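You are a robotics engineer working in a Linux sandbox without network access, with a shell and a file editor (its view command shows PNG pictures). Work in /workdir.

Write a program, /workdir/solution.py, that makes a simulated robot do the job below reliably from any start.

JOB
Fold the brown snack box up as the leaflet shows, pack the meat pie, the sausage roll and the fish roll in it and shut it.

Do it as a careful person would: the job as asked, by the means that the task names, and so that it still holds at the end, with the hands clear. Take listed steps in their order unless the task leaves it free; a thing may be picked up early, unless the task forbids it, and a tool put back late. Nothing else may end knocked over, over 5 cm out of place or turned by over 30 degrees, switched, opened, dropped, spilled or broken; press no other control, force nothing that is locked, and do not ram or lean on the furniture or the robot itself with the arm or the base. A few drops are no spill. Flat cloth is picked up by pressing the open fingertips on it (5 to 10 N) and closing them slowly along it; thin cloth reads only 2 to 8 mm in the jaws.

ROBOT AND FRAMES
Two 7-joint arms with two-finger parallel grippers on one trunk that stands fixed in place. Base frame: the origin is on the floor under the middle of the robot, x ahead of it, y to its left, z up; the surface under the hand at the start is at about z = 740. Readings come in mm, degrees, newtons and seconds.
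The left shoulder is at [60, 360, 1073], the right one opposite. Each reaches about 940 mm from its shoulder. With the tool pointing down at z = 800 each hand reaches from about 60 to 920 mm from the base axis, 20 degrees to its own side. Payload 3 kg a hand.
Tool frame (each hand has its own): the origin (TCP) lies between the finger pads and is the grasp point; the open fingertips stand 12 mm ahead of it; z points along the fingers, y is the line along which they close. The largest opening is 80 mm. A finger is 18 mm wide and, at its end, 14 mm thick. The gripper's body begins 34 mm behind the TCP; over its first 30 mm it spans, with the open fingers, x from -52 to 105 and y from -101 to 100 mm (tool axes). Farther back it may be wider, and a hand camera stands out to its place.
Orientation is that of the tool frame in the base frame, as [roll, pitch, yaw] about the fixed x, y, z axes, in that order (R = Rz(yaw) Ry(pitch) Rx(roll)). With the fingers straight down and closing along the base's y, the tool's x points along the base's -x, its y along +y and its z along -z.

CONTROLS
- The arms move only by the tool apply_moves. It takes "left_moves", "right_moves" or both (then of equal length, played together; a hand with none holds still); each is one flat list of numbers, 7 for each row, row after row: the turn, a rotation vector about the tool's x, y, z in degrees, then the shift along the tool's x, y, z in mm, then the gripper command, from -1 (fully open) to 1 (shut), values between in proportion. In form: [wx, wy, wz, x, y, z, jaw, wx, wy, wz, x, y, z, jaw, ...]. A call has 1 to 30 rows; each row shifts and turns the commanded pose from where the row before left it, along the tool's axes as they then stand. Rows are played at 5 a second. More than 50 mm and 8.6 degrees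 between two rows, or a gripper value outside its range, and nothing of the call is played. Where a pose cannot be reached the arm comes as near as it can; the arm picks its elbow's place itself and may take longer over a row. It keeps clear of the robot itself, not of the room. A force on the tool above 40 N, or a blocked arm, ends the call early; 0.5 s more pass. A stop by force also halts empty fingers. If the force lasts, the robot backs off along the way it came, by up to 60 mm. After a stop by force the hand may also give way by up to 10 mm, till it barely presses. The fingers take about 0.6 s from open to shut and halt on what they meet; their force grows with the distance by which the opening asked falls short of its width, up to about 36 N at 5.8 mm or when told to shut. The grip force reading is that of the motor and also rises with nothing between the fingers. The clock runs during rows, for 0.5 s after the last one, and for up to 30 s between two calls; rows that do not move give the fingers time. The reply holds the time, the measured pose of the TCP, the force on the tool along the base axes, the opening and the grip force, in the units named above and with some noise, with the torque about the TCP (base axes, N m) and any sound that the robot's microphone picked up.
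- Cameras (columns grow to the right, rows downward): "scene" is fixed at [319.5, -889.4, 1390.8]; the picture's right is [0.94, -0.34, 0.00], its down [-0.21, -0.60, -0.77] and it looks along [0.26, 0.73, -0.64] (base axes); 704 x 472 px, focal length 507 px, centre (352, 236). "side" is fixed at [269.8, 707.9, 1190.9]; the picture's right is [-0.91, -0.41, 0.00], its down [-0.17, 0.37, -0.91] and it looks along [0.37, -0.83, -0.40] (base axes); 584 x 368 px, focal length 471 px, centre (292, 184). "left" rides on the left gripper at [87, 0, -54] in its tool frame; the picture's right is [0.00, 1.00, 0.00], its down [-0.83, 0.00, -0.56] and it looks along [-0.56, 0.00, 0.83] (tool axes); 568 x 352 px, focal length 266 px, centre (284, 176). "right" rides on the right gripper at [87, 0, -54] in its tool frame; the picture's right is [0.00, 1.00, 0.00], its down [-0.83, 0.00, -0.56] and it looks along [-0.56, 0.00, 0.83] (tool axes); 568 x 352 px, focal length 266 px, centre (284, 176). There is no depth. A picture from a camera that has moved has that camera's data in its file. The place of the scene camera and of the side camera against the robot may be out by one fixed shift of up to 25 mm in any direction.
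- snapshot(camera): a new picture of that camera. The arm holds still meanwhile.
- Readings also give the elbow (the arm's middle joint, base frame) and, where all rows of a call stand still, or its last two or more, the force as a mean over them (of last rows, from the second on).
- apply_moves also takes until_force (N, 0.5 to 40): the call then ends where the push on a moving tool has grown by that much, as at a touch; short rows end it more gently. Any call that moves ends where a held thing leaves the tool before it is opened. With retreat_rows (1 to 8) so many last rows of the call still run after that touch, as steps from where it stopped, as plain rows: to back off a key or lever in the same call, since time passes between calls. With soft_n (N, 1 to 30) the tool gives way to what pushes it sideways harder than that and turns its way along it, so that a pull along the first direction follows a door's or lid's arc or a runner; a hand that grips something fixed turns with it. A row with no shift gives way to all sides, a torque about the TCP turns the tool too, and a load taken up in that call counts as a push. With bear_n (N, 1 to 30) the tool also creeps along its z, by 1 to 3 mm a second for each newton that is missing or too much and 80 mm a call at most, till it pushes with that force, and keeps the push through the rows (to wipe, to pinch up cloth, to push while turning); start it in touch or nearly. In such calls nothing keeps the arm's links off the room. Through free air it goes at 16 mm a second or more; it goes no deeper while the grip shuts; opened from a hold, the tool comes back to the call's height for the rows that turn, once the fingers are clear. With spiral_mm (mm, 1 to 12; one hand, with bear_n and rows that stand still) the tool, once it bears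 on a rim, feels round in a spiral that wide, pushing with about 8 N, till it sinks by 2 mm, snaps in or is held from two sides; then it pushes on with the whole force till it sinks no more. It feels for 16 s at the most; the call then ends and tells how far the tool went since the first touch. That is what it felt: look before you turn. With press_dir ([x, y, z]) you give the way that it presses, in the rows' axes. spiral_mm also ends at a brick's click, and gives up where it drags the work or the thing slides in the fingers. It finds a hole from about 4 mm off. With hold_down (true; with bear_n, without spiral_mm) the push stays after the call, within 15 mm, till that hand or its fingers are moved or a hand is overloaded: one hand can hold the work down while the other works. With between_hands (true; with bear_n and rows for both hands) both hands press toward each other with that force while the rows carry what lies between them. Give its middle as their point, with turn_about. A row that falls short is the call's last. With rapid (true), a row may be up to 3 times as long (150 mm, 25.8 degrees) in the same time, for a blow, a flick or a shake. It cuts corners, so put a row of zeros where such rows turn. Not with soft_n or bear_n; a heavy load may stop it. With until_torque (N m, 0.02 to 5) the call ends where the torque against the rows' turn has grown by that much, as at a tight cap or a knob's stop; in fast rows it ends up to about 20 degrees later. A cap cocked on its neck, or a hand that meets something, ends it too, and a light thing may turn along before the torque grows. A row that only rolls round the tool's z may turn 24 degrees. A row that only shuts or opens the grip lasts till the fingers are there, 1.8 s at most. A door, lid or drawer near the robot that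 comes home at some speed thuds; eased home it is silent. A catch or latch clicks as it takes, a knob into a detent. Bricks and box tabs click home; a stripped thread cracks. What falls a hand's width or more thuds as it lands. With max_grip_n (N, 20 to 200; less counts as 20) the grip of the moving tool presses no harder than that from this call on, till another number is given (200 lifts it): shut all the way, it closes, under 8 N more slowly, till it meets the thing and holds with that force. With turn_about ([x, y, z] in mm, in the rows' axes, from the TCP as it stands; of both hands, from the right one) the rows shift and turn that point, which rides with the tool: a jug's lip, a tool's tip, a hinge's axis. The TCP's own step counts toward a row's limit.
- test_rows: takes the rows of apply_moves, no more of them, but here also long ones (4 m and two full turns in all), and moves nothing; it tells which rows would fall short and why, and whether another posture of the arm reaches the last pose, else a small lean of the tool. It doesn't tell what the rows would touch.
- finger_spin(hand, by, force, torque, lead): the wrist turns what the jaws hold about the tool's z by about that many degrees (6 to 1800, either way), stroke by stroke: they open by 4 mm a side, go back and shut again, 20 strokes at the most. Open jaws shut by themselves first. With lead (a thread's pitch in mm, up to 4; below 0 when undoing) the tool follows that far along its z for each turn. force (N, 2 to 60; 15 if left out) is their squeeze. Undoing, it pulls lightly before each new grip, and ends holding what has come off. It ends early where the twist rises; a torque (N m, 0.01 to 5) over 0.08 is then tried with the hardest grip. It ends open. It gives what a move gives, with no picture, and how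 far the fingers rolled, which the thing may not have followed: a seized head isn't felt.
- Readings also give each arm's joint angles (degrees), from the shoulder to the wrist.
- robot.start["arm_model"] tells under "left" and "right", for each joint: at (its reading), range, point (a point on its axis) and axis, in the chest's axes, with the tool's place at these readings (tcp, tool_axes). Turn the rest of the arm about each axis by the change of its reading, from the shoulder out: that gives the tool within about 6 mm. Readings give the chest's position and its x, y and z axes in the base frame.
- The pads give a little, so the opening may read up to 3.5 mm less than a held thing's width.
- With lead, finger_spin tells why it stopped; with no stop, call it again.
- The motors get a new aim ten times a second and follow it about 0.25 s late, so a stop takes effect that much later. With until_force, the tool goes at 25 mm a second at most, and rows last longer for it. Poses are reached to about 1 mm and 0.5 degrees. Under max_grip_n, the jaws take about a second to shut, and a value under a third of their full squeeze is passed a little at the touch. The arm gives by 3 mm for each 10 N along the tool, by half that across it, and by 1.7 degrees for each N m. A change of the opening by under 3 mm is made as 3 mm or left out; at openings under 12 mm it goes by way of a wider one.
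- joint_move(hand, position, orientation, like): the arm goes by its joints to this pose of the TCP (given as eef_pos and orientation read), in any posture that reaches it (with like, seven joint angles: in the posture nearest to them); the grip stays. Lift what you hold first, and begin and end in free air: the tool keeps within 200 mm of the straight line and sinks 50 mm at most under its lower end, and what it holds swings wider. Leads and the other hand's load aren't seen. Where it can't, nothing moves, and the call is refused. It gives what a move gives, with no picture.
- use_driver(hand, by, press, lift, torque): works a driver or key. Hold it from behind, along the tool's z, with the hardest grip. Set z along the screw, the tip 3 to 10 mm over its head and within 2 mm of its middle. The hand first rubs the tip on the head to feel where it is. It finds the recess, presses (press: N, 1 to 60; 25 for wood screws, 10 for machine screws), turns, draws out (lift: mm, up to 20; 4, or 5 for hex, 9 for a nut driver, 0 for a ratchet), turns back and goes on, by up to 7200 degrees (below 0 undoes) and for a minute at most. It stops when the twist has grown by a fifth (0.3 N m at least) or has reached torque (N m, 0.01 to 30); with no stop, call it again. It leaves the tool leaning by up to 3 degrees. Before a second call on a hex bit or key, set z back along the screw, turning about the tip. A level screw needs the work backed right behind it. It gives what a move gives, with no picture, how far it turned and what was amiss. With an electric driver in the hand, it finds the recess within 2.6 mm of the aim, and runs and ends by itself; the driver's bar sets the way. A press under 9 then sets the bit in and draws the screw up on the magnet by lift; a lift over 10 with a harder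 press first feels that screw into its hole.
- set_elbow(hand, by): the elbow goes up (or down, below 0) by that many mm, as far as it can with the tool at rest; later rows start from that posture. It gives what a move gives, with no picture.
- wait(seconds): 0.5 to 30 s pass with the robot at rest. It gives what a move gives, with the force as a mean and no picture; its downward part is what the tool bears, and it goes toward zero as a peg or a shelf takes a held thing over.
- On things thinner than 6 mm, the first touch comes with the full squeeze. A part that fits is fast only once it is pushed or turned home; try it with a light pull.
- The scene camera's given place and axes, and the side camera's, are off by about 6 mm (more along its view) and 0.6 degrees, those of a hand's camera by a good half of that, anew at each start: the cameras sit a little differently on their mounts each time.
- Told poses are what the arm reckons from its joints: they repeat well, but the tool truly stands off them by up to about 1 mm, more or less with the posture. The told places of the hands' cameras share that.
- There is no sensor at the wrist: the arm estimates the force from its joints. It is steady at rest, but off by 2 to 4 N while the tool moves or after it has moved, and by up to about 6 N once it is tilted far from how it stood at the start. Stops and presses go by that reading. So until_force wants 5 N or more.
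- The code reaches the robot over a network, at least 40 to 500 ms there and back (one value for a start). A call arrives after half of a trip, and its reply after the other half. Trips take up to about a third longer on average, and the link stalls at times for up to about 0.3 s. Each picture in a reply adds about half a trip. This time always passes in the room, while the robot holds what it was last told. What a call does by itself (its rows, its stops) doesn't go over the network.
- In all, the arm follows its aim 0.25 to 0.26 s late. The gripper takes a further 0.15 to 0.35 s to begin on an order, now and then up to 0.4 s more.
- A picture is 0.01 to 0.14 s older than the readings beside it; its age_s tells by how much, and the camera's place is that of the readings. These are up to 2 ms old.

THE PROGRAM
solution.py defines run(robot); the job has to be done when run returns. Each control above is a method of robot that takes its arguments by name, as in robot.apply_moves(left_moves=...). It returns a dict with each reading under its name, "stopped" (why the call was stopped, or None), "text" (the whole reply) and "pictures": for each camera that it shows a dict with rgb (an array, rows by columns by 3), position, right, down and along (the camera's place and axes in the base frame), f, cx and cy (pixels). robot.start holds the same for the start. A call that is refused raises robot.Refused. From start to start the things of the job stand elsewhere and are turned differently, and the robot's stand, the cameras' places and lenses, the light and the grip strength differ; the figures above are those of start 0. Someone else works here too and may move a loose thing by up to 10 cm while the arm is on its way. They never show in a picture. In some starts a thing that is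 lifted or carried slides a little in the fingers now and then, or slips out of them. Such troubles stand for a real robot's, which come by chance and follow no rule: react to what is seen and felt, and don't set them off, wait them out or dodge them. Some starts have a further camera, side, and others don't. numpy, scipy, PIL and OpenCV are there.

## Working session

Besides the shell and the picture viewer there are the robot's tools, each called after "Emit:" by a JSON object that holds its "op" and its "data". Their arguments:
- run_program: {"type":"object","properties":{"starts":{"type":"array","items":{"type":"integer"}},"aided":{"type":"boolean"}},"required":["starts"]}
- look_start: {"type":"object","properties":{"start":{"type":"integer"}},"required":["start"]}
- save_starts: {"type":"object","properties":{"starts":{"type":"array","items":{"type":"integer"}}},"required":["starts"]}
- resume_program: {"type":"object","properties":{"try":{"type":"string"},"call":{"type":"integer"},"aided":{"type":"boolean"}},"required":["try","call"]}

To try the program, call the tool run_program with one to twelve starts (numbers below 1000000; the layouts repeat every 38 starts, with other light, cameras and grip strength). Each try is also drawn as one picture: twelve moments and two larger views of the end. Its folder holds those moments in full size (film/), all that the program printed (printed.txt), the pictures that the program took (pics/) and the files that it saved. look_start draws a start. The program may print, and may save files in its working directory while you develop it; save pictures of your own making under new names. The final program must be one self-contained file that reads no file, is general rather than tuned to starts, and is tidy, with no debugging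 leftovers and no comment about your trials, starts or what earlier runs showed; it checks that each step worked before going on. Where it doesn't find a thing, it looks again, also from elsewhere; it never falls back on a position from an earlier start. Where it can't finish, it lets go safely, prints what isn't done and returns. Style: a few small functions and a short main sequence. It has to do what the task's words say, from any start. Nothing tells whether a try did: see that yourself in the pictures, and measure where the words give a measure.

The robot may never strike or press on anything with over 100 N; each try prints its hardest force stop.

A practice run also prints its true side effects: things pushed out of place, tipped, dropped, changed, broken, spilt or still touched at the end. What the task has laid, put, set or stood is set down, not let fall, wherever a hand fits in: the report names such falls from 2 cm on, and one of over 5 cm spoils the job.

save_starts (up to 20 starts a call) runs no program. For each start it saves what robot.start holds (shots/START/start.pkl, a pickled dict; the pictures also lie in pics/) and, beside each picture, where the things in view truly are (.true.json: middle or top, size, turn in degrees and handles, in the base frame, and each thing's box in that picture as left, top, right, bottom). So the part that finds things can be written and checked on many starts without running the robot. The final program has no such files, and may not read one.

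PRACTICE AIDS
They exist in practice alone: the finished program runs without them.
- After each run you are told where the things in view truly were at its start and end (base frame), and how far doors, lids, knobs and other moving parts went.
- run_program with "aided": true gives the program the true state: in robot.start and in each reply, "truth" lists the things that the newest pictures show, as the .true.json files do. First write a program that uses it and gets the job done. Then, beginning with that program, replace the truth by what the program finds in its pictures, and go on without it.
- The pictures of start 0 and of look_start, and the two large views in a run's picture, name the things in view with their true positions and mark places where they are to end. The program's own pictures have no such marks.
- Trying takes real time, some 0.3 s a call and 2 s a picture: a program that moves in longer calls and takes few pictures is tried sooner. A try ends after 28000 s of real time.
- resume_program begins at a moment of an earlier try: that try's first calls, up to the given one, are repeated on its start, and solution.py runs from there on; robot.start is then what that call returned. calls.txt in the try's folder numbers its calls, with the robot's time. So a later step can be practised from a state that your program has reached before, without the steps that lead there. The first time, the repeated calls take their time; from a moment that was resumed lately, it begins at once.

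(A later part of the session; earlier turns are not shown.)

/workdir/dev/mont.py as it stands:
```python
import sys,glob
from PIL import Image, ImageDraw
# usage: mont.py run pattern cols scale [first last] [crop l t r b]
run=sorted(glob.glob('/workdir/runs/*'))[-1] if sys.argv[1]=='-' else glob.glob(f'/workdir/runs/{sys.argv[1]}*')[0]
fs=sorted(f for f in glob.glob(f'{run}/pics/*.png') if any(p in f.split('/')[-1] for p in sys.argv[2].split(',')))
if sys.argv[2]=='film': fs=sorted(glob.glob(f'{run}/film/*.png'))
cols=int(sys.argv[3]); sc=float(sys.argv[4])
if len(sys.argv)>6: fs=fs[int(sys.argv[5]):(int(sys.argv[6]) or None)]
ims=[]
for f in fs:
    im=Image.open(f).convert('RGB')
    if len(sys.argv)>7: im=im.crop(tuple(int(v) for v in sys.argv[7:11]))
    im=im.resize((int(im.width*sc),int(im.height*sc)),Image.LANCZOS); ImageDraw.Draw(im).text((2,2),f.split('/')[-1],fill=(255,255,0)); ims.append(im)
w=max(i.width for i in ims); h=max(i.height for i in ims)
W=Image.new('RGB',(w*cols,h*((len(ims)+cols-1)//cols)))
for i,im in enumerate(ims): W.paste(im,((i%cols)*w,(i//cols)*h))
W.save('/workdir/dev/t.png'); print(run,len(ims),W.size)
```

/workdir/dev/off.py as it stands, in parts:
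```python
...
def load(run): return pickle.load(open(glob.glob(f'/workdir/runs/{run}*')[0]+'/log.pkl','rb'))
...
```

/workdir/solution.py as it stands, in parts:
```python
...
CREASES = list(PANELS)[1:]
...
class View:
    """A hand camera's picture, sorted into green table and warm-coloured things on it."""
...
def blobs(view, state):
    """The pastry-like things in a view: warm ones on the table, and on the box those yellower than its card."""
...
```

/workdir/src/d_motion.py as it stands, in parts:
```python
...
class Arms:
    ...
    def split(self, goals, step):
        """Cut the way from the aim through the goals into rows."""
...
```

View /workdir/dev/t2.png

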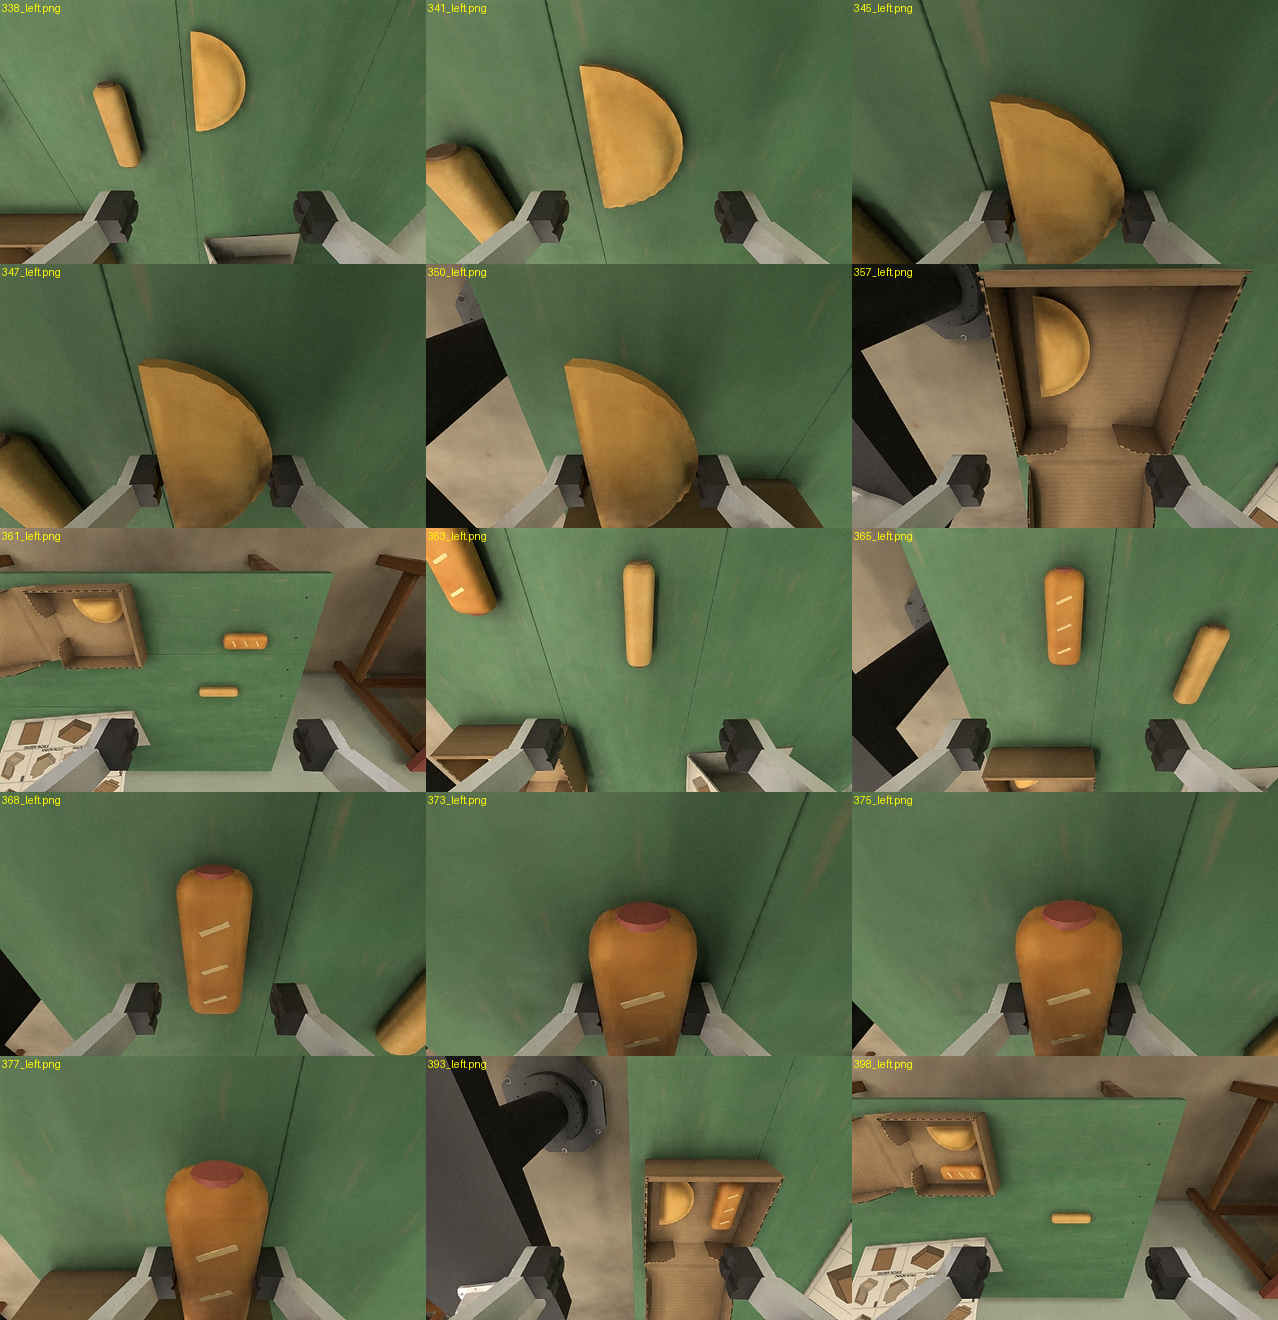

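View /workdir/dev/t.png

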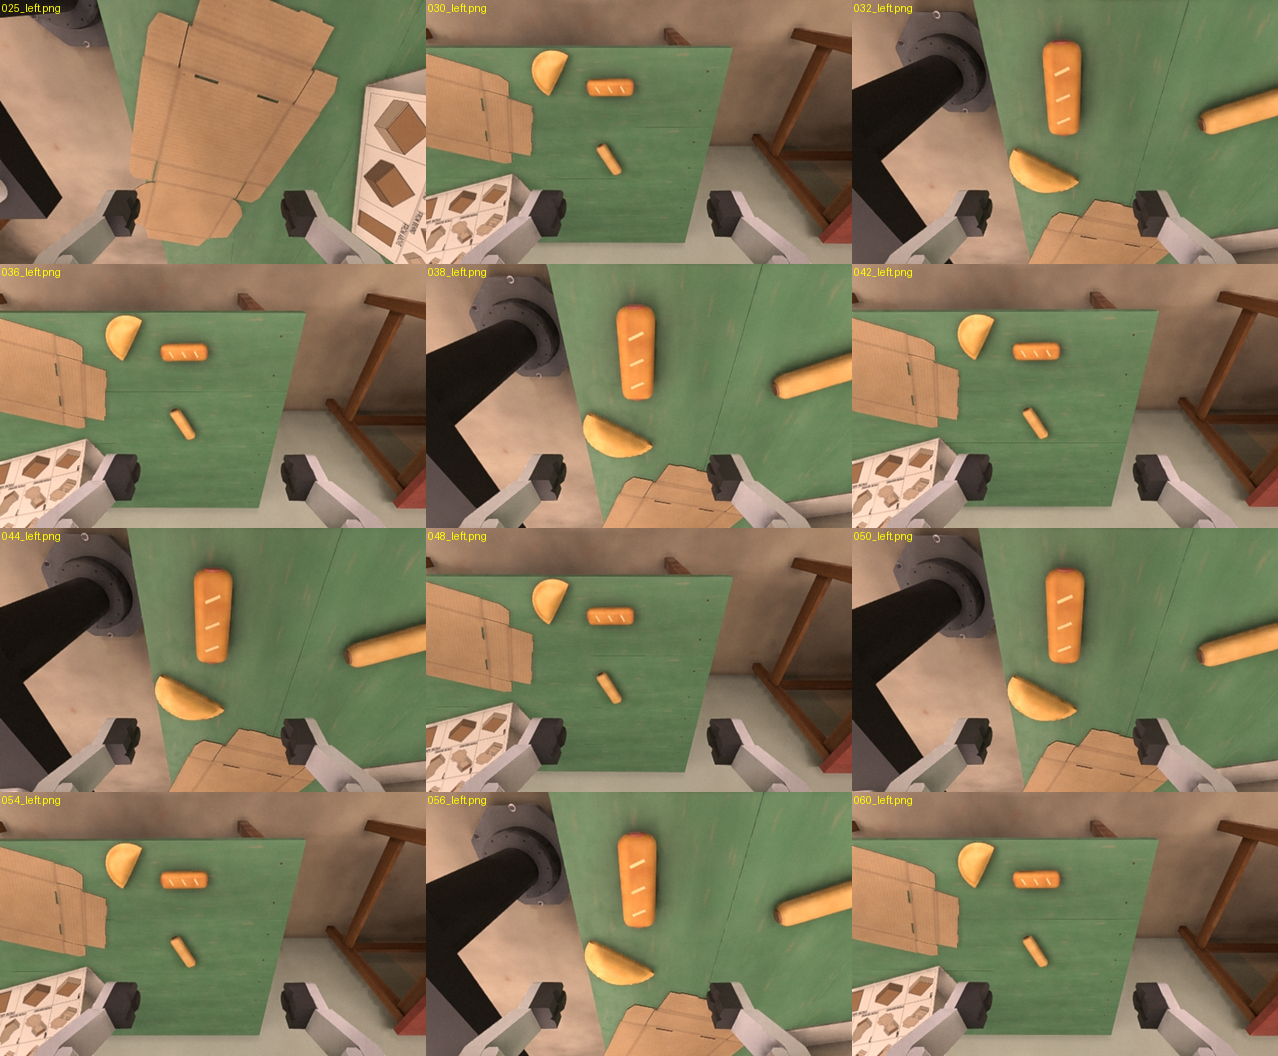

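```bash
cd /workdir; for d in runs/121_* runs/124_*; do n=$(awk '/pack the sausage/{p=1} /pack the fish/{p=0} p' $d/log.txt | grep -E "L 4[0-9],(1|2)[0-9]," | grep -v "held thing" | wc -l); if [ $n -gt 0 ]; then echo == $d $(grep edge $d/log.txt | cut -c1-12); awk '/pack the sausage/{p=1} /pack the fish/{p=0} p' $d/log.txt | grep -E "L 4[0-9],(1|2)[0-9]," | cut -c1-330 | sed 's/| R.*|/|/' | cut -c1-220; fi; done
cat > /tmp/t1.py <<'EOF'
import json,sys,numpy as np
from PIL import Image
src=open('/workdir/runs/125_start77/solution.py').read(); exec(src)
for n in ('030','032'):
    d=json.load(open(f'/workdir/runs/125_start77/pics/{n}_left.json')); 
    if n=='030': print(d)
EOF
python /tmp/t1.py
```

```text
== runs/121_start15 edge 379.1 [102] lay th
    [780.3] L 46,19,7,-90,0,0,37 e 0,1,19 F -1,-2,-1 36.5/3 q 24,13,-15,-42 | stopped in row 2 (left hand): the force on the tool changed by as much as was asked; the commanded pose now lies on the row's line, as far alo
    [782.7] L 46,19,7,-90,0,0,37 e 0,-1,9 F 1,-2,0 36.6/2 q 24,12,-15,-42 | stopped in row 1 (left hand): the force on the tool changed by as much as was asked; the commanded pose now lies on the row's line, as far along
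    [784.8] L 46,19,7,-90,0,0,37 e 0,0,6 F 0,-1,2 36.2/1 q 24,12,-16,-42 | stopped in row 2 (left hand): the force on the tool changed by as much as was asked; the commanded pose now lies on the row's line, as far along 
== runs/121_start20 edge 378.9 [104] lay th
    [781.5] L 46,19,7,-90,0,0,38 e 0,0,19 F -1,1,2 37.0/3 q 42,-5,7,-57 | stopped in row 2 (left hand): the force on the tool changed by as much as was asked; the commanded pose now lies on the row's line, as far along a
    [783.7] L 46,19,7,-90,0,0,38 e 0,0,17 F -1,0,0 37.0/3 q 42,-5,7,-57 | stopped in row 1 (left hand): the force on the tool changed by as much as was asked; the commanded pose now lies on the row's line, as far along a
    [786.2] L 46,19,7,-90,0,0,38 e 0,0,9 F 0,0,1 37.0/3 q 42,-5,7,-57 | stopped in row 1 (left hand): the force on the tool changed by as much as was asked; the commanded pose now lies on the row's line, as far along as 
    [851.5] L 46,19,7,-90,0,0,38 e 0,0,7 F -1,1,0 36.6/3 q 23,13,-17,-41 | stopped in row 2 (left hand): the force on the tool changed by as much as was asked; the commanded pose now lies on the row's line, as far along 
    [853.8] L 46,19,7,-90,0,0,38 e 0,-1,5 F -1,0,1 36.3/2 q 24,13,-17,-41 | stopped in row 2 (left hand): the force on the tool changed by as much as was asked; the commanded pose now lies on the row's line, as far along
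== runs/121_start21 edge 430.6 [92] lay the
    [833.7] L 46,19,7,-90,0,0,38 e 1,0,17 F 0,-2,0 37.0/2 q 33,2,-3,-53 | stopped in row 2 (left hand): the force on the tool changed by as much as was asked; the commanded pose now lies on the row's line, as far along a
    [835.9] L 46,19,7,-90,0,0,38 e 0,0,6 F 0,-1,-1 36.4/2 q 32,2,-3,-53 | stopped in row 1 (left hand): the force on the tool changed by as much as was asked; the commanded pose now lies on the row's line, as far along a
== runs/121_start24 edge 429.4 [60] lay the
    [691.2] L 46,19,7,-90,0,0,38 e 0,1,7 F -1,-2,-1 36.4/1 q 19,16,-20,-42 | stopped in row 2 (left hand): the force on the tool changed by as much as was asked; the commanded pose now lies on the row's line, as far alon
    [693.1] L 46,19,7,-90,0,0,38 e 0,1,6 F 1,0,1 36.6/2 q 19,16,-20,-42 | stopped in row 2 (left hand): the force on the tool changed by as much as was asked; the commanded pose now lies on the row's line, as far along a
== runs/121_start25 edge 378.5 [63] lay the
    [723.2] L 46,19,7,-90,0,0,38 e -1,0,17 F 2,0,-1 36.6/3 q 18,18,-22,-38 | stopped in row 2 (left hand): the force on the tool changed by as much as was asked; the commanded pose now lies on the row's line, as far alon
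    [725.3] L 46,19,7,-90,0,0,38 e -1,0,11 F 1,0,-1 36.3/2 q 18,18,-22,-38 | stopped in row 1 (left hand): the force on the tool changed by as much as was asked; the commanded pose now lies on the row's line, as far alon
    [727.0] L 46,19,7,-90,0,0,38 e 0,0,11 F 2,0,-1 36.3/2 q 18,18,-22,-38 | stopped in row 1 (left hand): the force on the tool changed by as much as was asked; the commanded pose now lies on the row's line, as far along
    [787.7] L 46,19,7,-90,0,0,38 e -1,0,3 F 2,0,-2 36.3/1 q 11,26,-33,-32 | stopped in row 3 (left hand): the force on the tool changed by as much as was asked; the commanded pose now lies on the row's line, as far along
== runs/121_start29 edge 378.7 [94] lay the
    [741.3] L 46,19,7,-90,0,0,37 e -1,-1,5 F 2,1,-2 35.8/1 q 13,23,-30,-32 | stopped in row 3 (left hand): the force on the tool changed by as much as was asked; the commanded pose now lies on the row's line, as far alon
== runs/121_start30 edge 480.3 [80] lay the
    [853.0] L 46,19,7,-90,0,0,38 e 0,0,17 F 0,-2,-3 36.3/2 q 24,10,-12,-50 | stopped in row 2 (left hand): the force on the tool changed by as much as was asked; the commanded pose now lies on the row's line, as far alon
    [855.7] L 46,19,7,-90,0,0,38 e 1,-1,11 F 0,0,0 36.6/4 q 24,10,-12,-50 | stopped in row 1 (left hand): the force on the tool changed by as much as was asked; the commanded pose now lies on the row's line, as far along
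    [858.3] L 46,19,7,-90,0,0,38 e 0,0,9 F 1,0,0 36.6/3 q 24,10,-12,-50 | stopped in row 1 (left hand): the force on the tool changed by as much as was asked; the commanded pose now lies on the row's line, as far along a
    [924.9] L 46,19,7,-90,0,0,38 e 0,0,6 F 1,-1,2 35.9/1 q 6,30,-36,-36 | stopped in row 2 (left hand): the force on the tool changed by as much as was asked; the commanded pose now lies on the row's line, as far along a
== runs/124_start38 edge 377.6 [96] lay the
    [769.8] L 46,19,7,-90,0,0,38 e 0,0,17 F 0,0,-1 36.5/2 q 30,7,-9,-46 | stopped in row 2 (left hand): the force on the tool changed by as much as was asked; the commanded pose now lies on the row's line, as far along a
    [771.9] L 46,19,7,-90,0,0,38 e 0,0,14 F -1,0,-1 37.0/3 q 29,7,-10,-46 | stopped in row 1 (left hand): the force on the tool changed by as much as was asked; the commanded pose now lies on the row's line, as far along
== runs/124_start60 edge 379.2 [146] lay th
    [995.1] L 46,19,7,-90,0,0,37 e 0,1,6 F 2,1,-1 36.7/2 q 14,22,-28,-34 | stopped in row 2 (left hand): the force on the tool changed by as much as was asked; the commanded pose now lies on the row's line, as far along 
== runs/124_start61 edge 479.8 [92] lay the
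    [724.2] L 46,19,7,-90,0,0,38 e 0,0,17 F 0,-1,0 36.6/2 q 20,14,-16,-47 | stopped in row 2 (left hand): the force on the tool changed by as much as was asked; the commanded pose now lies on the row's line, as far along
    [726.0] L 46,19,7,-90,0,0,38 e 0,0,17 F -2,-1,0 36.8/3 q 20,14,-16,-47 | stopped in row 1 (left hand): the force on the tool changed by as much as was asked; the commanded pose now lies on the row's line, as far alon
    [728.1] L 46,19,7,-90,0,0,38 e 0,0,13 F 0,-2,-3 36.3/1 q 20,14,-16,-47 | stopped in row 1 (left hand): the force on the tool changed by as much as was asked; the commanded pose now lies on the row's line, as far alon
== runs/124_start65 edge 379.5 [44] lay the
    [848.4] L 46,19,7,-90,0,0,38 e 0,-1,5 F 0,2,0 36.1/2 q -16,56,-68,-14 | stopped in row 3 (left hand): the force on the tool changed by as much as was asked; the commanded pose now lies on the row's line, as far along
== runs/124_start66 edge 480.7 [212] lay th
    [995.2] L 46,19,7,-90,0,0,37 e -1,1,18 F 1,1,0 35.9/2 q 25,8,-10,-51 | stopped in row 2 (left hand): the force on the tool changed by as much as was asked; the commanded pose now lies on the row's line, as far along 
    [997.9] L 46,19,7,-90,0,0,37 e -1,1,15 F 0,1,-1 36.3/3 q 25,8,-10,-51 | stopped in row 1 (left hand): the force on the tool changed by as much as was asked; the commanded pose now lies on the row's line, as far along
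    [1000.4] L 46,19,7,-90,0,0,37 e -1,1,13 F 1,0,0 35.9/0 q 25,8,-10,-51 | stopped in row 1 (left hand): the force on the tool changed by as much as was asked; the commanded pose now lies on the row's line, as far along
== runs/124_start69 edge 531.9 [171] lay th
    [826.1] L 46,19,7,-90,0,0,37 e -1,1,17 F 1,0,0 36.5/3 q 11,25,-28,-45 | stopped in row 2 (left hand): the force on the tool changed by as much as was asked; the commanded pose now lies on the row's line, as far along
    [828.6] L 46,19,7,-90,0,0,37 e 1,1,5 F 2,-1,0 36.1/2 q 12,24,-28,-45 | stopped in row 2 (left hand): the force on the tool changed by as much as was asked; the commanded pose now lies on the row's line, as far along 
== runs/124_start70 edge 479.7 [83] lay the
    [885.1] L 46,19,7,-90,0,0,36 e 0,1,18 F 1,0,-1 37.0/2 q 21,13,-16,-47 | stopped in row 2 (left hand): the force on the tool changed by as much as was asked; the commanded pose now lies on the row's line, as far along
    [887.6] L 46,19,7,-90,0,0,36 e 0,1,18 F 1,1,-1 37.2/3 q 21,13,-16,-47 | stopped in row 1 (left hand): the force on the tool changed by as much as was asked; the commanded pose now lies on the row's line, as far along
    [890.6] L 46,19,7,-90,0,0,36 e 0,1,6 F 0,0,-1 36.5/1 q 21,13,-16,-47 | stopped in row 2 (left hand): the force on the tool changed by as much as was asked; the commanded pose now lies on the row's line, as far along 
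== runs/124_start71 edge 429.3 [93] lay the
    [752.5] L 46,19,7,-90,0,0,38 e 0,0,20 F -1,0,0 37.0/3 q 26,9,-12,-47 | stopped in row 2 (left hand): the force on the tool changed by as much as was asked; the commanded pose now lies on the row's line, as far along 
    [754.6] L 46,19,7,-90,0,0,38 e 0,0,13 F 0,2,-1 37.0/3 q 26,9,-12,-47 | stopped in row 1 (left hand): the force on the tool changed by as much as was asked; the commanded pose now lies on the row's line, as far along 
== runs/124_start72 edge 531.5 [70] lay the
    [785.0] L 46,19,7,-90,0,0,38 e -1,0,6 F -2,-1,0 36.4/1 q 28,4,-4,-58 | stopped in row 3 (left hand): the force on the tool changed by as much as was asked; the commanded pose now lies on the row's line, as far along 
== runs/124_start73 edge 483.4 [148] lay th
    [873.4] L 46,19,7,-90,0,0,37 e 1,1,19 F 1,1,-1 36.1/3 q 23,11,-13,-50 | stopped in row 2 (left hand): the force on the tool changed by as much as was asked; the commanded pose now lies on the row's line, as far along
    [875.5] L 46,19,7,-90,0,0,37 e 1,1,17 F 0,0,0 35.9/3 q 23,11,-13,-49 | stopped in row 1 (left hand): the force on the tool changed by as much as was asked; the commanded pose now lies on the row's line, as far along 
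    [877.8] L 46,19,7,-90,0,0,37 e -1,0,7 F 0,1,0 35.7/2 q 22,11,-13,-50 | stopped in row 1 (left hand): the force on the tool changed by as much as was asked; the commanded pose now lies on the row's line, as far along 
== runs/124_start74 edge 428.8 [101] lay th
    [791.0] L 46,19,7,-90,0,0,37 e -1,-1,17 F -1,1,0 36.5/3 q 30,5,-7,-50 | stopped in row 2 (left hand): the force on the tool changed by as much as was asked; the commanded pose now lies on the row's line, as far along
    [793.5] L 46,19,7,-90,0,0,37 e 0,0,5 F -1,1,0 35.8/1 q 30,6,-7,-51 | stopped in row 2 (left hand): the force on the tool changed by as much as was asked; the commanded pose now lies on the row's line, as far along as
== runs/124_start75 edge 431.2 [132] lay th
    [810.6] L 46,19,7,-90,0,0,38 e -1,0,18 F -1,2,-1 37.0/3 q 26,9,-11,-48 | stopped in row 2 (left hand): the force on the tool changed by as much as was asked; the commanded pose now lies on the row's line, as far alon
    [813.1] L 46,19,7,-90,0,0,38 e 0,0,9 F 1,0,1 36.4/2 q 26,9,-12,-47 | stopped in row 1 (left hand): the force on the tool changed by as much as was asked; the commanded pose now lies on the row's line, as far along as
{'position': [347.3, 249.1, 1184.6], 'right': [0.002, 1.0, -0.0038], 'down': [0.8278, 0.0005, 0.561], 'along': [0.561, -0.0043, -0.8278], 'f': 265.7, 'cx': 284.0, 'cy': 176.0, 'age_s': 0.057}
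```

```bash
cd /workdir; cat dev/handprof.py | head -30; for k in "meat pie" "fish roll"; do echo == $k; for d in runs/121_* runs/124_*; do awk -v k="pack the $k" '/^\[/{p=index($0,k)} p' $d/log.txt | grep "as much as" | cut -c1-75 | sed "s/^/${d##*start} /"; done; done | head -60
```

```text
import sys; sys.path.insert(0,'dev')
from ortho import *
def view(n,tcp,res=0.3):
    c=load(f'runs/004_start0/pics/{n}_right')
    c['position']=np.array(c['position'])+14*np.array(c['along'])
    Z,X=np.meshgrid(np.arange(200,-30,-res),np.arange(-125,125,res),indexing='ij')
    P=np.stack([tcp[0]+X,np.full_like(X,tcp[1]),tcp[2]+Z],-1)
    uv=project(c,P).astype(np.float32)-0.5
    im=cv2.remap(c['rgb'],uv[...,0],uv[...,1],cv2.INTER_CUBIC).copy()
    for z in range(-20,200,20):
        r=int((200-z)/res); cv2.line(im,(0,r),(im.shape[1],r),(255,255,0),1); cv2.putText(im,str(z),(2,r-2),0,0.45,(255,0,0))
    for x in range(-120,125,20):
        r=int((x+125)/res); cv2.line(im,(r,0),(r,im.shape[0]),(255,255,0),1); cv2.putText(im,str(x),(r+1,14),0,0.4,(255,0,0))
    return im
Image.fromarray(np.hstack([view('005',(559.7,199.8,949.5)),view('007',(560,200.5,949.9))])).save('dev/t.png')
== meat pie
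15     [739.5] L -37,19,7,-90,0,0,51 e 0,0,1 F -1,-2,1 51.6/1 q 23,16,-24,-30 
20     [737.2] L -37,17,7,-90,0,0,52 e 0,1,1 F 0,0,1 52.2/2 q 35,6,-9,-41 | R 
21     [794.3] L -37,19,7,-90,0,0,52 e 0,0,1 F 1,0,1 52.4/2 q 30,9,-12,-41 | R
24     [653.2] L -37,19,7,-90,0,0,52 e 0,0,1 F 2,0,0 51.5/2 q 35,4,-6,-46 | R 
25     [683.2] L -37,19,7,-90,0,0,53 e 0,0,1 F 1,1,1 52.5/1 q 17,22,-32,-26 | 
29     [696.2] L -37,19,7,-90,0,0,52 e 0,0,1 F 3,1,2 51.6/2 q 33,8,-12,-39 | R
30     [756.8] L -27,517,4,-90,0,0,53 e 0,0,11 F -1,-3,0 52.5/0 q -15,0,0,-106
38     [730.0] L -37,19,7,-90,0,0,53 e 0,1,0 F 1,0,0 52.9/1 q 22,18,-25,-30 | 
60     [933.6] L -37,19,7,-90,0,0,52 e 0,0,1 F 3,0,2 51.9/2 q 18,21,-30,-26 | 
61     [684.4] L -37,19,7,-90,0,0,51 e 0,0,1 F -2,-1,0 51.3/2 q 26,10,-13,-44 
65     [796.7] L -37,19,7,-90,0,0,52 e 0,0,1 F 0,2,1 52.4/1 q -8,47,-60,-9 | R
66     [943.7] L -37,19,7,-90,0,0,50 e 0,2,0 F -1,-2,2 49.5/1 q 21,15,-20,-40 
69     [785.1] L -37,19,7,-90,0,0,53 e 0,0,1 F 1,0,2 52.6/1 q 7,29,-36,-34 | R
70     [782.9] L -37,19,7,-90,0,0,52 e 0,0,1 F 1,-1,0 52.5/1 q 15,21,-27,-35 |
71     [705.4] L -37,19,7,-90,0,0,52 e 0,0,1 F 0,0,0 52.3/2 q 31,8,-11,-42 | R
72     [744.4] L -37,19,7,-90,0,0,52 e 0,0,2 F 1,0,1 52.4/2 q 24,10,-13,-48 | 
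73     [798.9] L -37,19,7,-90,0,0,52 e 0,0,1 F 0,0,1 51.4/2 q 23,13,-17,-42 | 
74     [743.4] L -37,19,7,-90,0,0,52 e 0,0,1 F -1,1,1 52.1/2 q 26,12,-17,-38 |
75     [767.5] L -37,19,7,-90,0,0,52 e 0,0,1 F -1,1,0 52.1/2 q 26,12,-17,-38 |
== fish roll
21     [877.2] L 9,-60,7,0,0,0,30 e -2,-1,4 F 0,-2,0 29.4/3 q 62,-20,25,28 | R
25     [827.0] L 9,-60,7,0,0,0,30 e 0,-1,3 F 1,0,2 28.5/2 q 40,5,-6,49 | R 20,
60     [1051.9] L 9,-60,7,0,0,0,29 e 0,0,3 F 2,-1,1 27.7/1 q 37,8,-10,52 | R 2
65     [897.0] L 9,-60,7,0,0,0,30 e 0,0,4 F 0,2,0 28.5/1 q -4,54,-64,81 | R 20
70     [953.9] L 9,-60,7,0,0,0,29 e 1,0,2 F 0,-1,1 27.8/1 q 34,6,-8,45 | R 20,
71     [795.8] L 9,-60,7,0,0,0,30 e 0,-1,3 F 0,1,0 28.3/2 q 53,-11,14,35 | R 2
74     [834.0] L 9,-60,7,0,0,0,30 e 0,0,3 F -1,0,1 28.6/1 q 45,-2,2,41 | R 20,
```

View /workdir/runs/125_start84/film/10_781s.png

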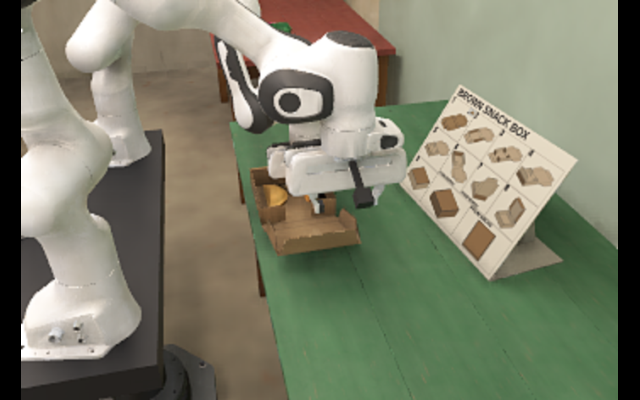

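```bash
cd /workdir; cat > /tmp/t1.py <<'EOF'
import json,sys,numpy as np
from PIL import Image
src=open('/workdir/solution.py').read(); exec(src)
def load(run,n):
    d=json.load(open(f'/workdir/runs/{run}/pics/{n}_left.json')); d['rgb']=np.array(Image.open(f'/workdir/runs/{run}/pics/{n}_left.png').convert('RGB'))
    d['position']=np.array(d['position']); return View('left',d,np.zeros(6))
state=np.r_[582,-242,-18,np.zeros(len(CREASES))]
out=[]
for n in ('030','032'):
    v=load('125_start77',n); print(n,[(b.place.round(),round(b.width),round(b.slenderness,1)) for b in blobs(v,state)])
    out.append(np.hstack([v.picture['rgb'],np.dstack([v.warm*255,v.green*255,v.table*90]).astype(np.uint8)]))
    s=cv2.GaussianBlur(v.rgb,(0,0),1); c=s/(s.sum(2,keepdims=True)+12)
    for p in ((350,100),(230,60),(330,30),(450,230),(100,230),(280,120),(330,320)): print(p,s[p[1],p[0]].round(),c[p[1],p[0]].round(3))
Image.fromarray(np.vstack(out)).save('dev/t.png')
EOF
python /tmp/t1.py
```

```text
030 [(array([478.,  46., -35.]), 60, 1.9), (array([519., 182., -90.]), 45, 2.5), (array([740., 162.,  22.]), 39, 3.2)]
(350, 100) [105. 129.  89.] [0.314 0.385 0.265]
(230, 60) [102.  92.  71.] [0.368 0.333 0.256]
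(330, 30) [154. 122.  97.] [0.4   0.317 0.252]
(450, 230) [120. 107.  89.] [0.367 0.326 0.27 ]
(100, 230) [ 91. 114.  77.] [0.31  0.388 0.261]
(280, 120) [79. 90. 63.] [0.324 0.37  0.257]
(330, 320) [ 95. 116.  80.] [0.314 0.383 0.263]
032 [(array([713., 151.,  23.]), 41, 2.0)]
(350, 100) [102. 120.  83.] [0.321 0.379 0.262]
(230, 60) [114. 132.  94.] [0.323 0.375 0.268]
(330, 30) [105. 122.  85.] [0.324 0.377 0.262]
(450, 230) [ 93. 117.  79.] [0.309 0.389 0.262]
(100, 230) [204. 163. 137.] [0.395 0.317 0.265]
(280, 120) [232. 140.  70.] [0.511 0.308 0.155]
(330, 320) [197. 143. 101.] [0.434 0.316 0.223]
```

View /workdir/dev/t.png

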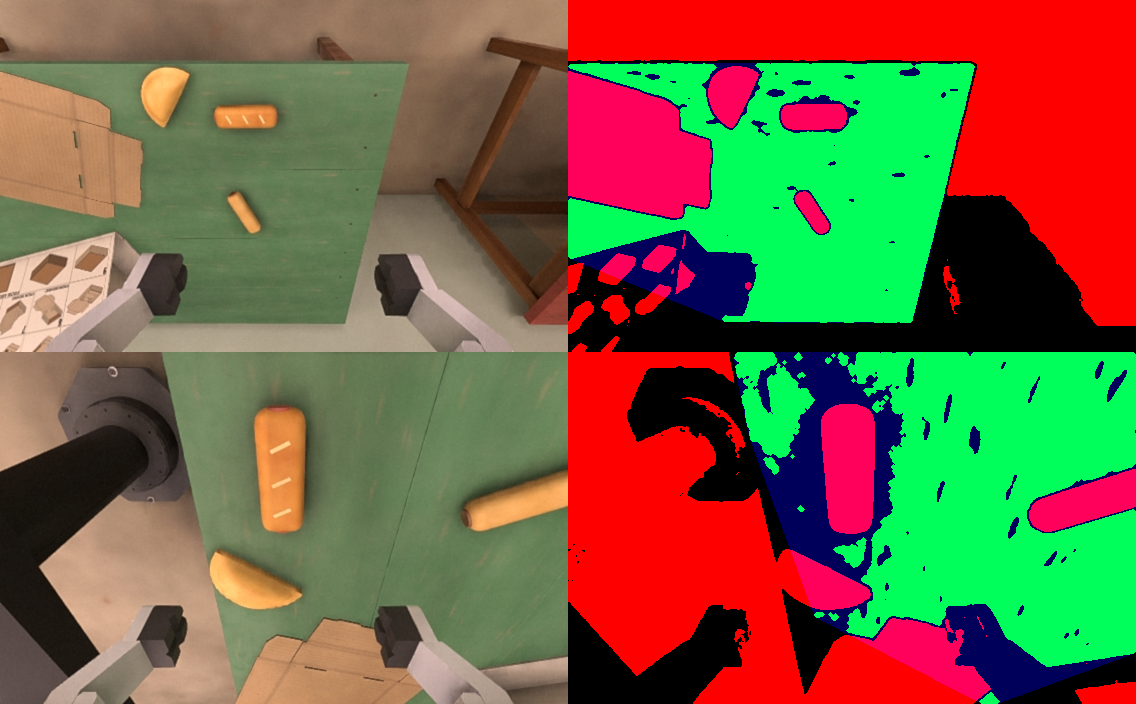

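Emit:
{"op": "save_starts", "data": {"starts": [300,301,302,303,304,305,306,307,308,309,310,311,312,313,314,315,316,317,318,319]}}

```text
shots/300: start.pkl, pics/000_scene.true.json, pics/000_right.true.json, pics/000_left.true.json, pics/000_side.true.json
shots/301: start.pkl, pics/000_scene.true.json, pics/000_right.true.json, pics/000_left.true.json, pics/000_side.true.json
shots/302: start.pkl, pics/000_scene.true.json, pics/000_right.true.json, pics/000_left.true.json, pics/000_side.true.json
shots/303: start.pkl, pics/000_scene.true.json, pics/000_right.true.json, pics/000_left.true.json, pics/000_side.true.json
shots/304: start.pkl, pics/000_scene.true.json, pics/000_right.true.json, pics/000_left.true.json, pics/000_side.true.json
shots/305: start.pkl, pics/000_scene.true.json, pics/000_right.true.json, pics/000_left.true.json, pics/000_side.true.json
shots/306: start.pkl, pics/000_scene.true.json, pics/000_right.true.json, pics/000_left.true.json, pics/000_side.true.json
shots/307: start.pkl, pics/000_scene.true.json, pics/000_right.true.json, pics/000_left.true.json, pics/000_side.true.json
shots/308: start.pkl, pics/000_scene.true.json, pics/000_right.true.json, pics/000_left.true.json, pics/000_side.true.json
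shots/309: start.pkl, pics/000_scene.true.json, pics/000_right.true.json, pics/000_left.true.json, pics/000_side.true.json
shots/310: start.pkl, pics/000_scene.true.json, pics/000_right.true.json, pics/000_left.true.json, pics/000_side.true.json
shots/311: start.pkl, pics/000_scene.true.json, pics/000_right.true.json, pics/000_left.true.json, pics/000_side.true.json
shots/312: start.pkl, pics/000_scene.true.json, pics/000_right.true.json, pics/000_left.true.json, pics/000_side.true.json
shots/313: start.pkl, pics/000_scene.true.json, pics/000_right.true.json, pics/000_left.true.json, pics/000_side.true.json
shots/314: start.pkl, pics/000_scene.true.json, pics/000_right.true.json, pics/000_left.true.json, pics/000_side.true.json
shots/315: start.pkl, pics/000_scene.true.json, pics/000_right.true.json, pics/000_left.true.json, pics/000_side.true.json
shots/316: start.pkl, pics/000_scene.true.json, pics/000_right.true.json, pics/000_left.true.json, pics/000_side.true.json
shots/317: start.pkl, pics/000_scene.true.json, pics/000_right.true.json, pics/000_left.true.json, pics/000_side.true.json
shots/318: start.pkl, pics/000_scene.true.json, pics/000_right.true.json, pics/000_left.true.json, pics/000_side.true.json
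shots/319: start.pkl, pics/000_scene.true.json, pics/000_right.true.json, pics/000_left.true.json, pics/000_side.true.json
```

Emit:
{"op": "save_starts", "data": {"starts": [320,321,322,323,324,325,326,327,328,329,330,331,332,333,334,335,336,337,338,339]}}

```text
shots/320: start.pkl, pics/000_scene.true.json, pics/000_right.true.json, pics/000_left.true.json, pics/000_side.true.json
shots/321: start.pkl, pics/000_scene.true.json, pics/000_right.true.json, pics/000_left.true.json, pics/000_side.true.json
shots/322: start.pkl, pics/000_scene.true.json, pics/000_right.true.json, pics/000_left.true.json, pics/000_side.true.json
shots/323: start.pkl, pics/000_scene.true.json, pics/000_right.true.json, pics/000_left.true.json, pics/000_side.true.json
shots/324: start.pkl, pics/000_scene.true.json, pics/000_right.true.json, pics/000_left.true.json, pics/000_side.true.json
shots/325: start.pkl, pics/000_scene.true.json, pics/000_right.true.json, pics/000_left.true.json, pics/000_side.true.json
shots/326: start.pkl, pics/000_scene.true.json, pics/000_right.true.json, pics/000_left.true.json, pics/000_side.true.json
shots/327: start.pkl, pics/000_scene.true.json, pics/000_right.true.json, pics/000_left.true.json, pics/000_side.true.json
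shots/328: start.pkl, pics/000_scene.true.json, pics/000_right.true.json, pics/000_left.true.json, pics/000_side.true.json
shots/329: start.pkl, pics/000_scene.true.json, pics/000_right.true.json, pics/000_left.true.json, pics/000_side.true.json
shots/330: start.pkl, pics/000_scene.true.json, pics/000_right.true.json, pics/000_left.true.json, pics/000_side.true.json
shots/331: start.pkl, pics/000_scene.true.json, pics/000_right.true.json, pics/000_left.true.json, pics/000_side.true.json
shots/332: start.pkl, pics/000_scene.true.json, pics/000_right.true.json, pics/000_left.true.json, pics/000_side.true.json
shots/333: start.pkl, pics/000_scene.true.json, pics/000_right.true.json, pics/000_left.true.json, pics/000_side.true.json
shots/334: start.pkl, pics/000_scene.true.json, pics/000_right.true.json, pics/000_left.true.json, pics/000_side.true.json
shots/335: start.pkl, pics/000_scene.true.json, pics/000_right.true.json, pics/000_left.true.json, pics/000_side.true.json
shots/336: start.pkl, pics/000_scene.true.json, pics/000_right.true.json, pics/000_left.true.json, pics/000_side.true.json
shots/337: start.pkl, pics/000_scene.true.json, pics/000_right.true.json, pics/000_left.true.json, pics/000_side.true.json
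shots/338: start.pkl, pics/000_scene.true.json, pics/000_right.true.json, pics/000_left.true.json, pics/000_side.true.json
shots/339: start.pkl, pics/000_scene.true.json, pics/000_right.true.json, pics/000_left.true.json, pics/000_side.true.json
```

```bash
cd /workdir; ls shots | wc -l; ls shots/300 shots/300/pics; python dev/mont.py 125_start82 left 4 0.56 20 44
```

```text
78
shots/300:
pics
start.pkl

shots/300/pics:
000_left.json
000_left.png
000_left.true.json
000_right.json
000_right.png
000_right.true.json
000_scene.json
000_scene.png
000_scene.true.json
000_side.json
000_side.png
000_side.true.json
/workdir/runs/125_start82 24 (1272, 1182)
```

View /workdir/dev/t.png

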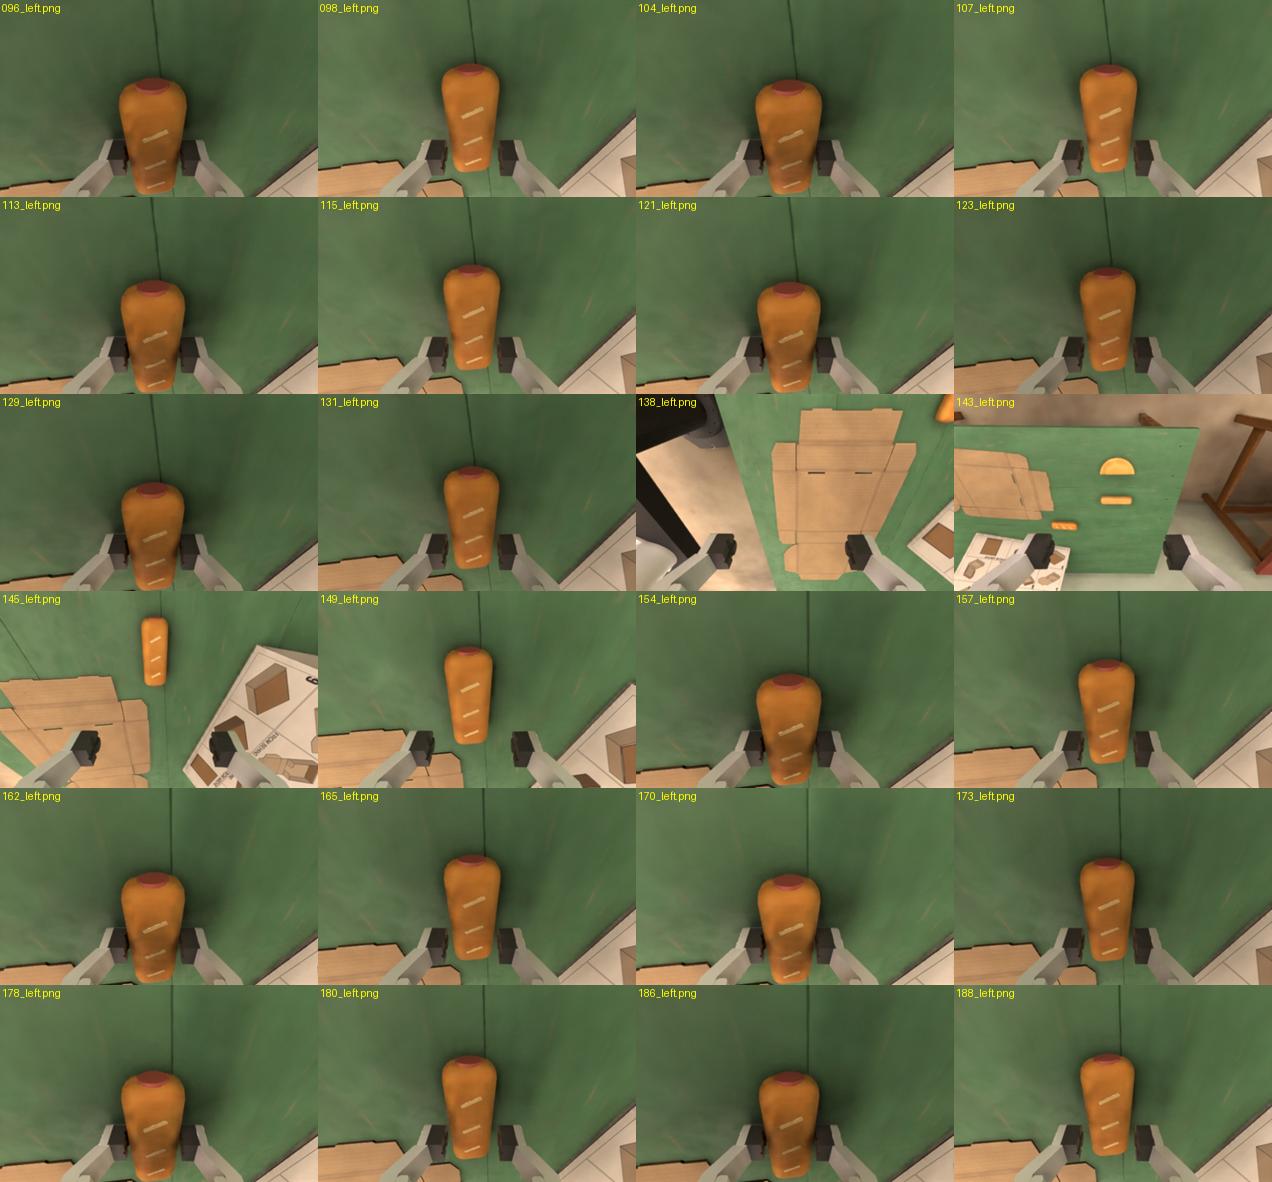

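```bash
cd /workdir; python dev/mont.py 125_start82 left 4 1.1 16 28 140 80 430 352; awk '$2>105 && $2<175' runs/125_start82/calls.txt | awk '{printf "%s:%s:%s ", $1,$2,substr($4,1,4)}'; echo
cat > /tmp/t2.py <<'EOF'
import glob,cv2,numpy as np
from PIL import Image
R=[]
for d in sorted(glob.glob('/workdir/shots/*'))+sorted(glob.glob('/workdir/runs/12[45]_*')):
  for h in ('left','right'):
    f=sorted(glob.glob(f'{d}/pics/*_{h}.png'))
    f=f[0] if 'shots' in d else f[2]
    s=cv2.GaussianBlur(np.array(Image.open(f).convert('RGB')).astype(np.float32),(0,0),1); r,g,b=np.moveaxis(s/(s.sum(2,keepdims=True)+12),2,0)
    m=(g-r>0.03)&(g-b>0.07)
    R.append((np.median((g-r)[m]),np.percentile((g-r)[m],5),np.median((g-b)[m]),np.median(r[m]),np.median(g[m]),np.median(b[m]),d.split('/')[-1]+h[0]))
R.sort()
for x in R[:8]+R[len(R)//2:][:2]+R[-5:]: print(np.round(x[:6],3),x[6])
R.sort(key=lambda x:x[2]); print()
for x in R[:4]+R[-4:]: print(np.round(x[:6],3),x[6])
print(len(R))
EOF
python /tmp/t2.py
```

```text
/workdir/runs/125_start82 12 (1276, 897)
57:105.9:appl 58:109.4:appl 59:109.8:snap 60:113.9:appl 61:114.3:snap 62:116.0:appl 63:117.9:appl 64:118.2:snap 65:121.2:appl 66:122.7:appl 67:124.3:appl 68:126.0:appl 69:126.5:snap 70:129.6:appl 71:130.0:snap 72:133.7:appl 73:135.2:appl 74:136.8:appl 75:139.2:appl 76:139.6:snap 77:142.7:appl 78:143.1:snap 79:146.6:appl 80:148.1:appl 81:149.7:appl 82:151.8:appl 83:152.2:snap 84:155.3:appl 85:155.7:snap 86:159.5:appl 87:161.0:appl 88:162.6:appl 89:164.3:appl 90:164.7:snap 91:167.8:appl 92:168.2:snap 93:171.9:appl 94:173.4:appl 
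[0.073 0.05  0.122 0.313 0.385 0.264] 125_start77l
[0.081 0.063 0.136 0.311 0.392 0.256] 321l
[0.083 0.063 0.12  0.302 0.386 0.266] 125_start88r
[0.085 0.065 0.138 0.309 0.394 0.255] 309r
[0.085 0.066 0.126 0.304 0.388 0.263] 3l
[0.087 0.068 0.125 0.301 0.387 0.262] 335l
[0.087 0.063 0.13  0.304 0.392 0.261] 309l
[0.089 0.068 0.136 0.306 0.395 0.259] 5l
[0.115 0.092 0.117 0.282 0.397 0.28 ] 325r
[0.116 0.097 0.13  0.286 0.402 0.271] 321r
[0.138 0.116 0.117 0.266 0.404 0.287] 124_start70l
[0.138 0.105 0.126 0.269 0.407 0.281] 305r
[0.141 0.119 0.12  0.268 0.409 0.289] 124_start70r
[0.141 0.114 0.11  0.262 0.403 0.293] 31l
[0.143 0.121 0.123 0.263 0.405 0.282] 300l

[0.115 0.09  0.095 0.274 0.388 0.293] 125_start81l
[0.13  0.109 0.098 0.263 0.393 0.294] 315r
[0.123 0.103 0.101 0.275 0.397 0.297] 328r
[0.138 0.118 0.102 0.259 0.397 0.295] 2l
[0.106 0.076 0.146 0.3   0.406 0.26 ] 125_start80r
[0.103 0.085 0.147 0.299 0.402 0.254] 27r
[0.09  0.066 0.15  0.306 0.396 0.245] 124_start73l
[0.103 0.082 0.151 0.3   0.403 0.252] 27l
204
```

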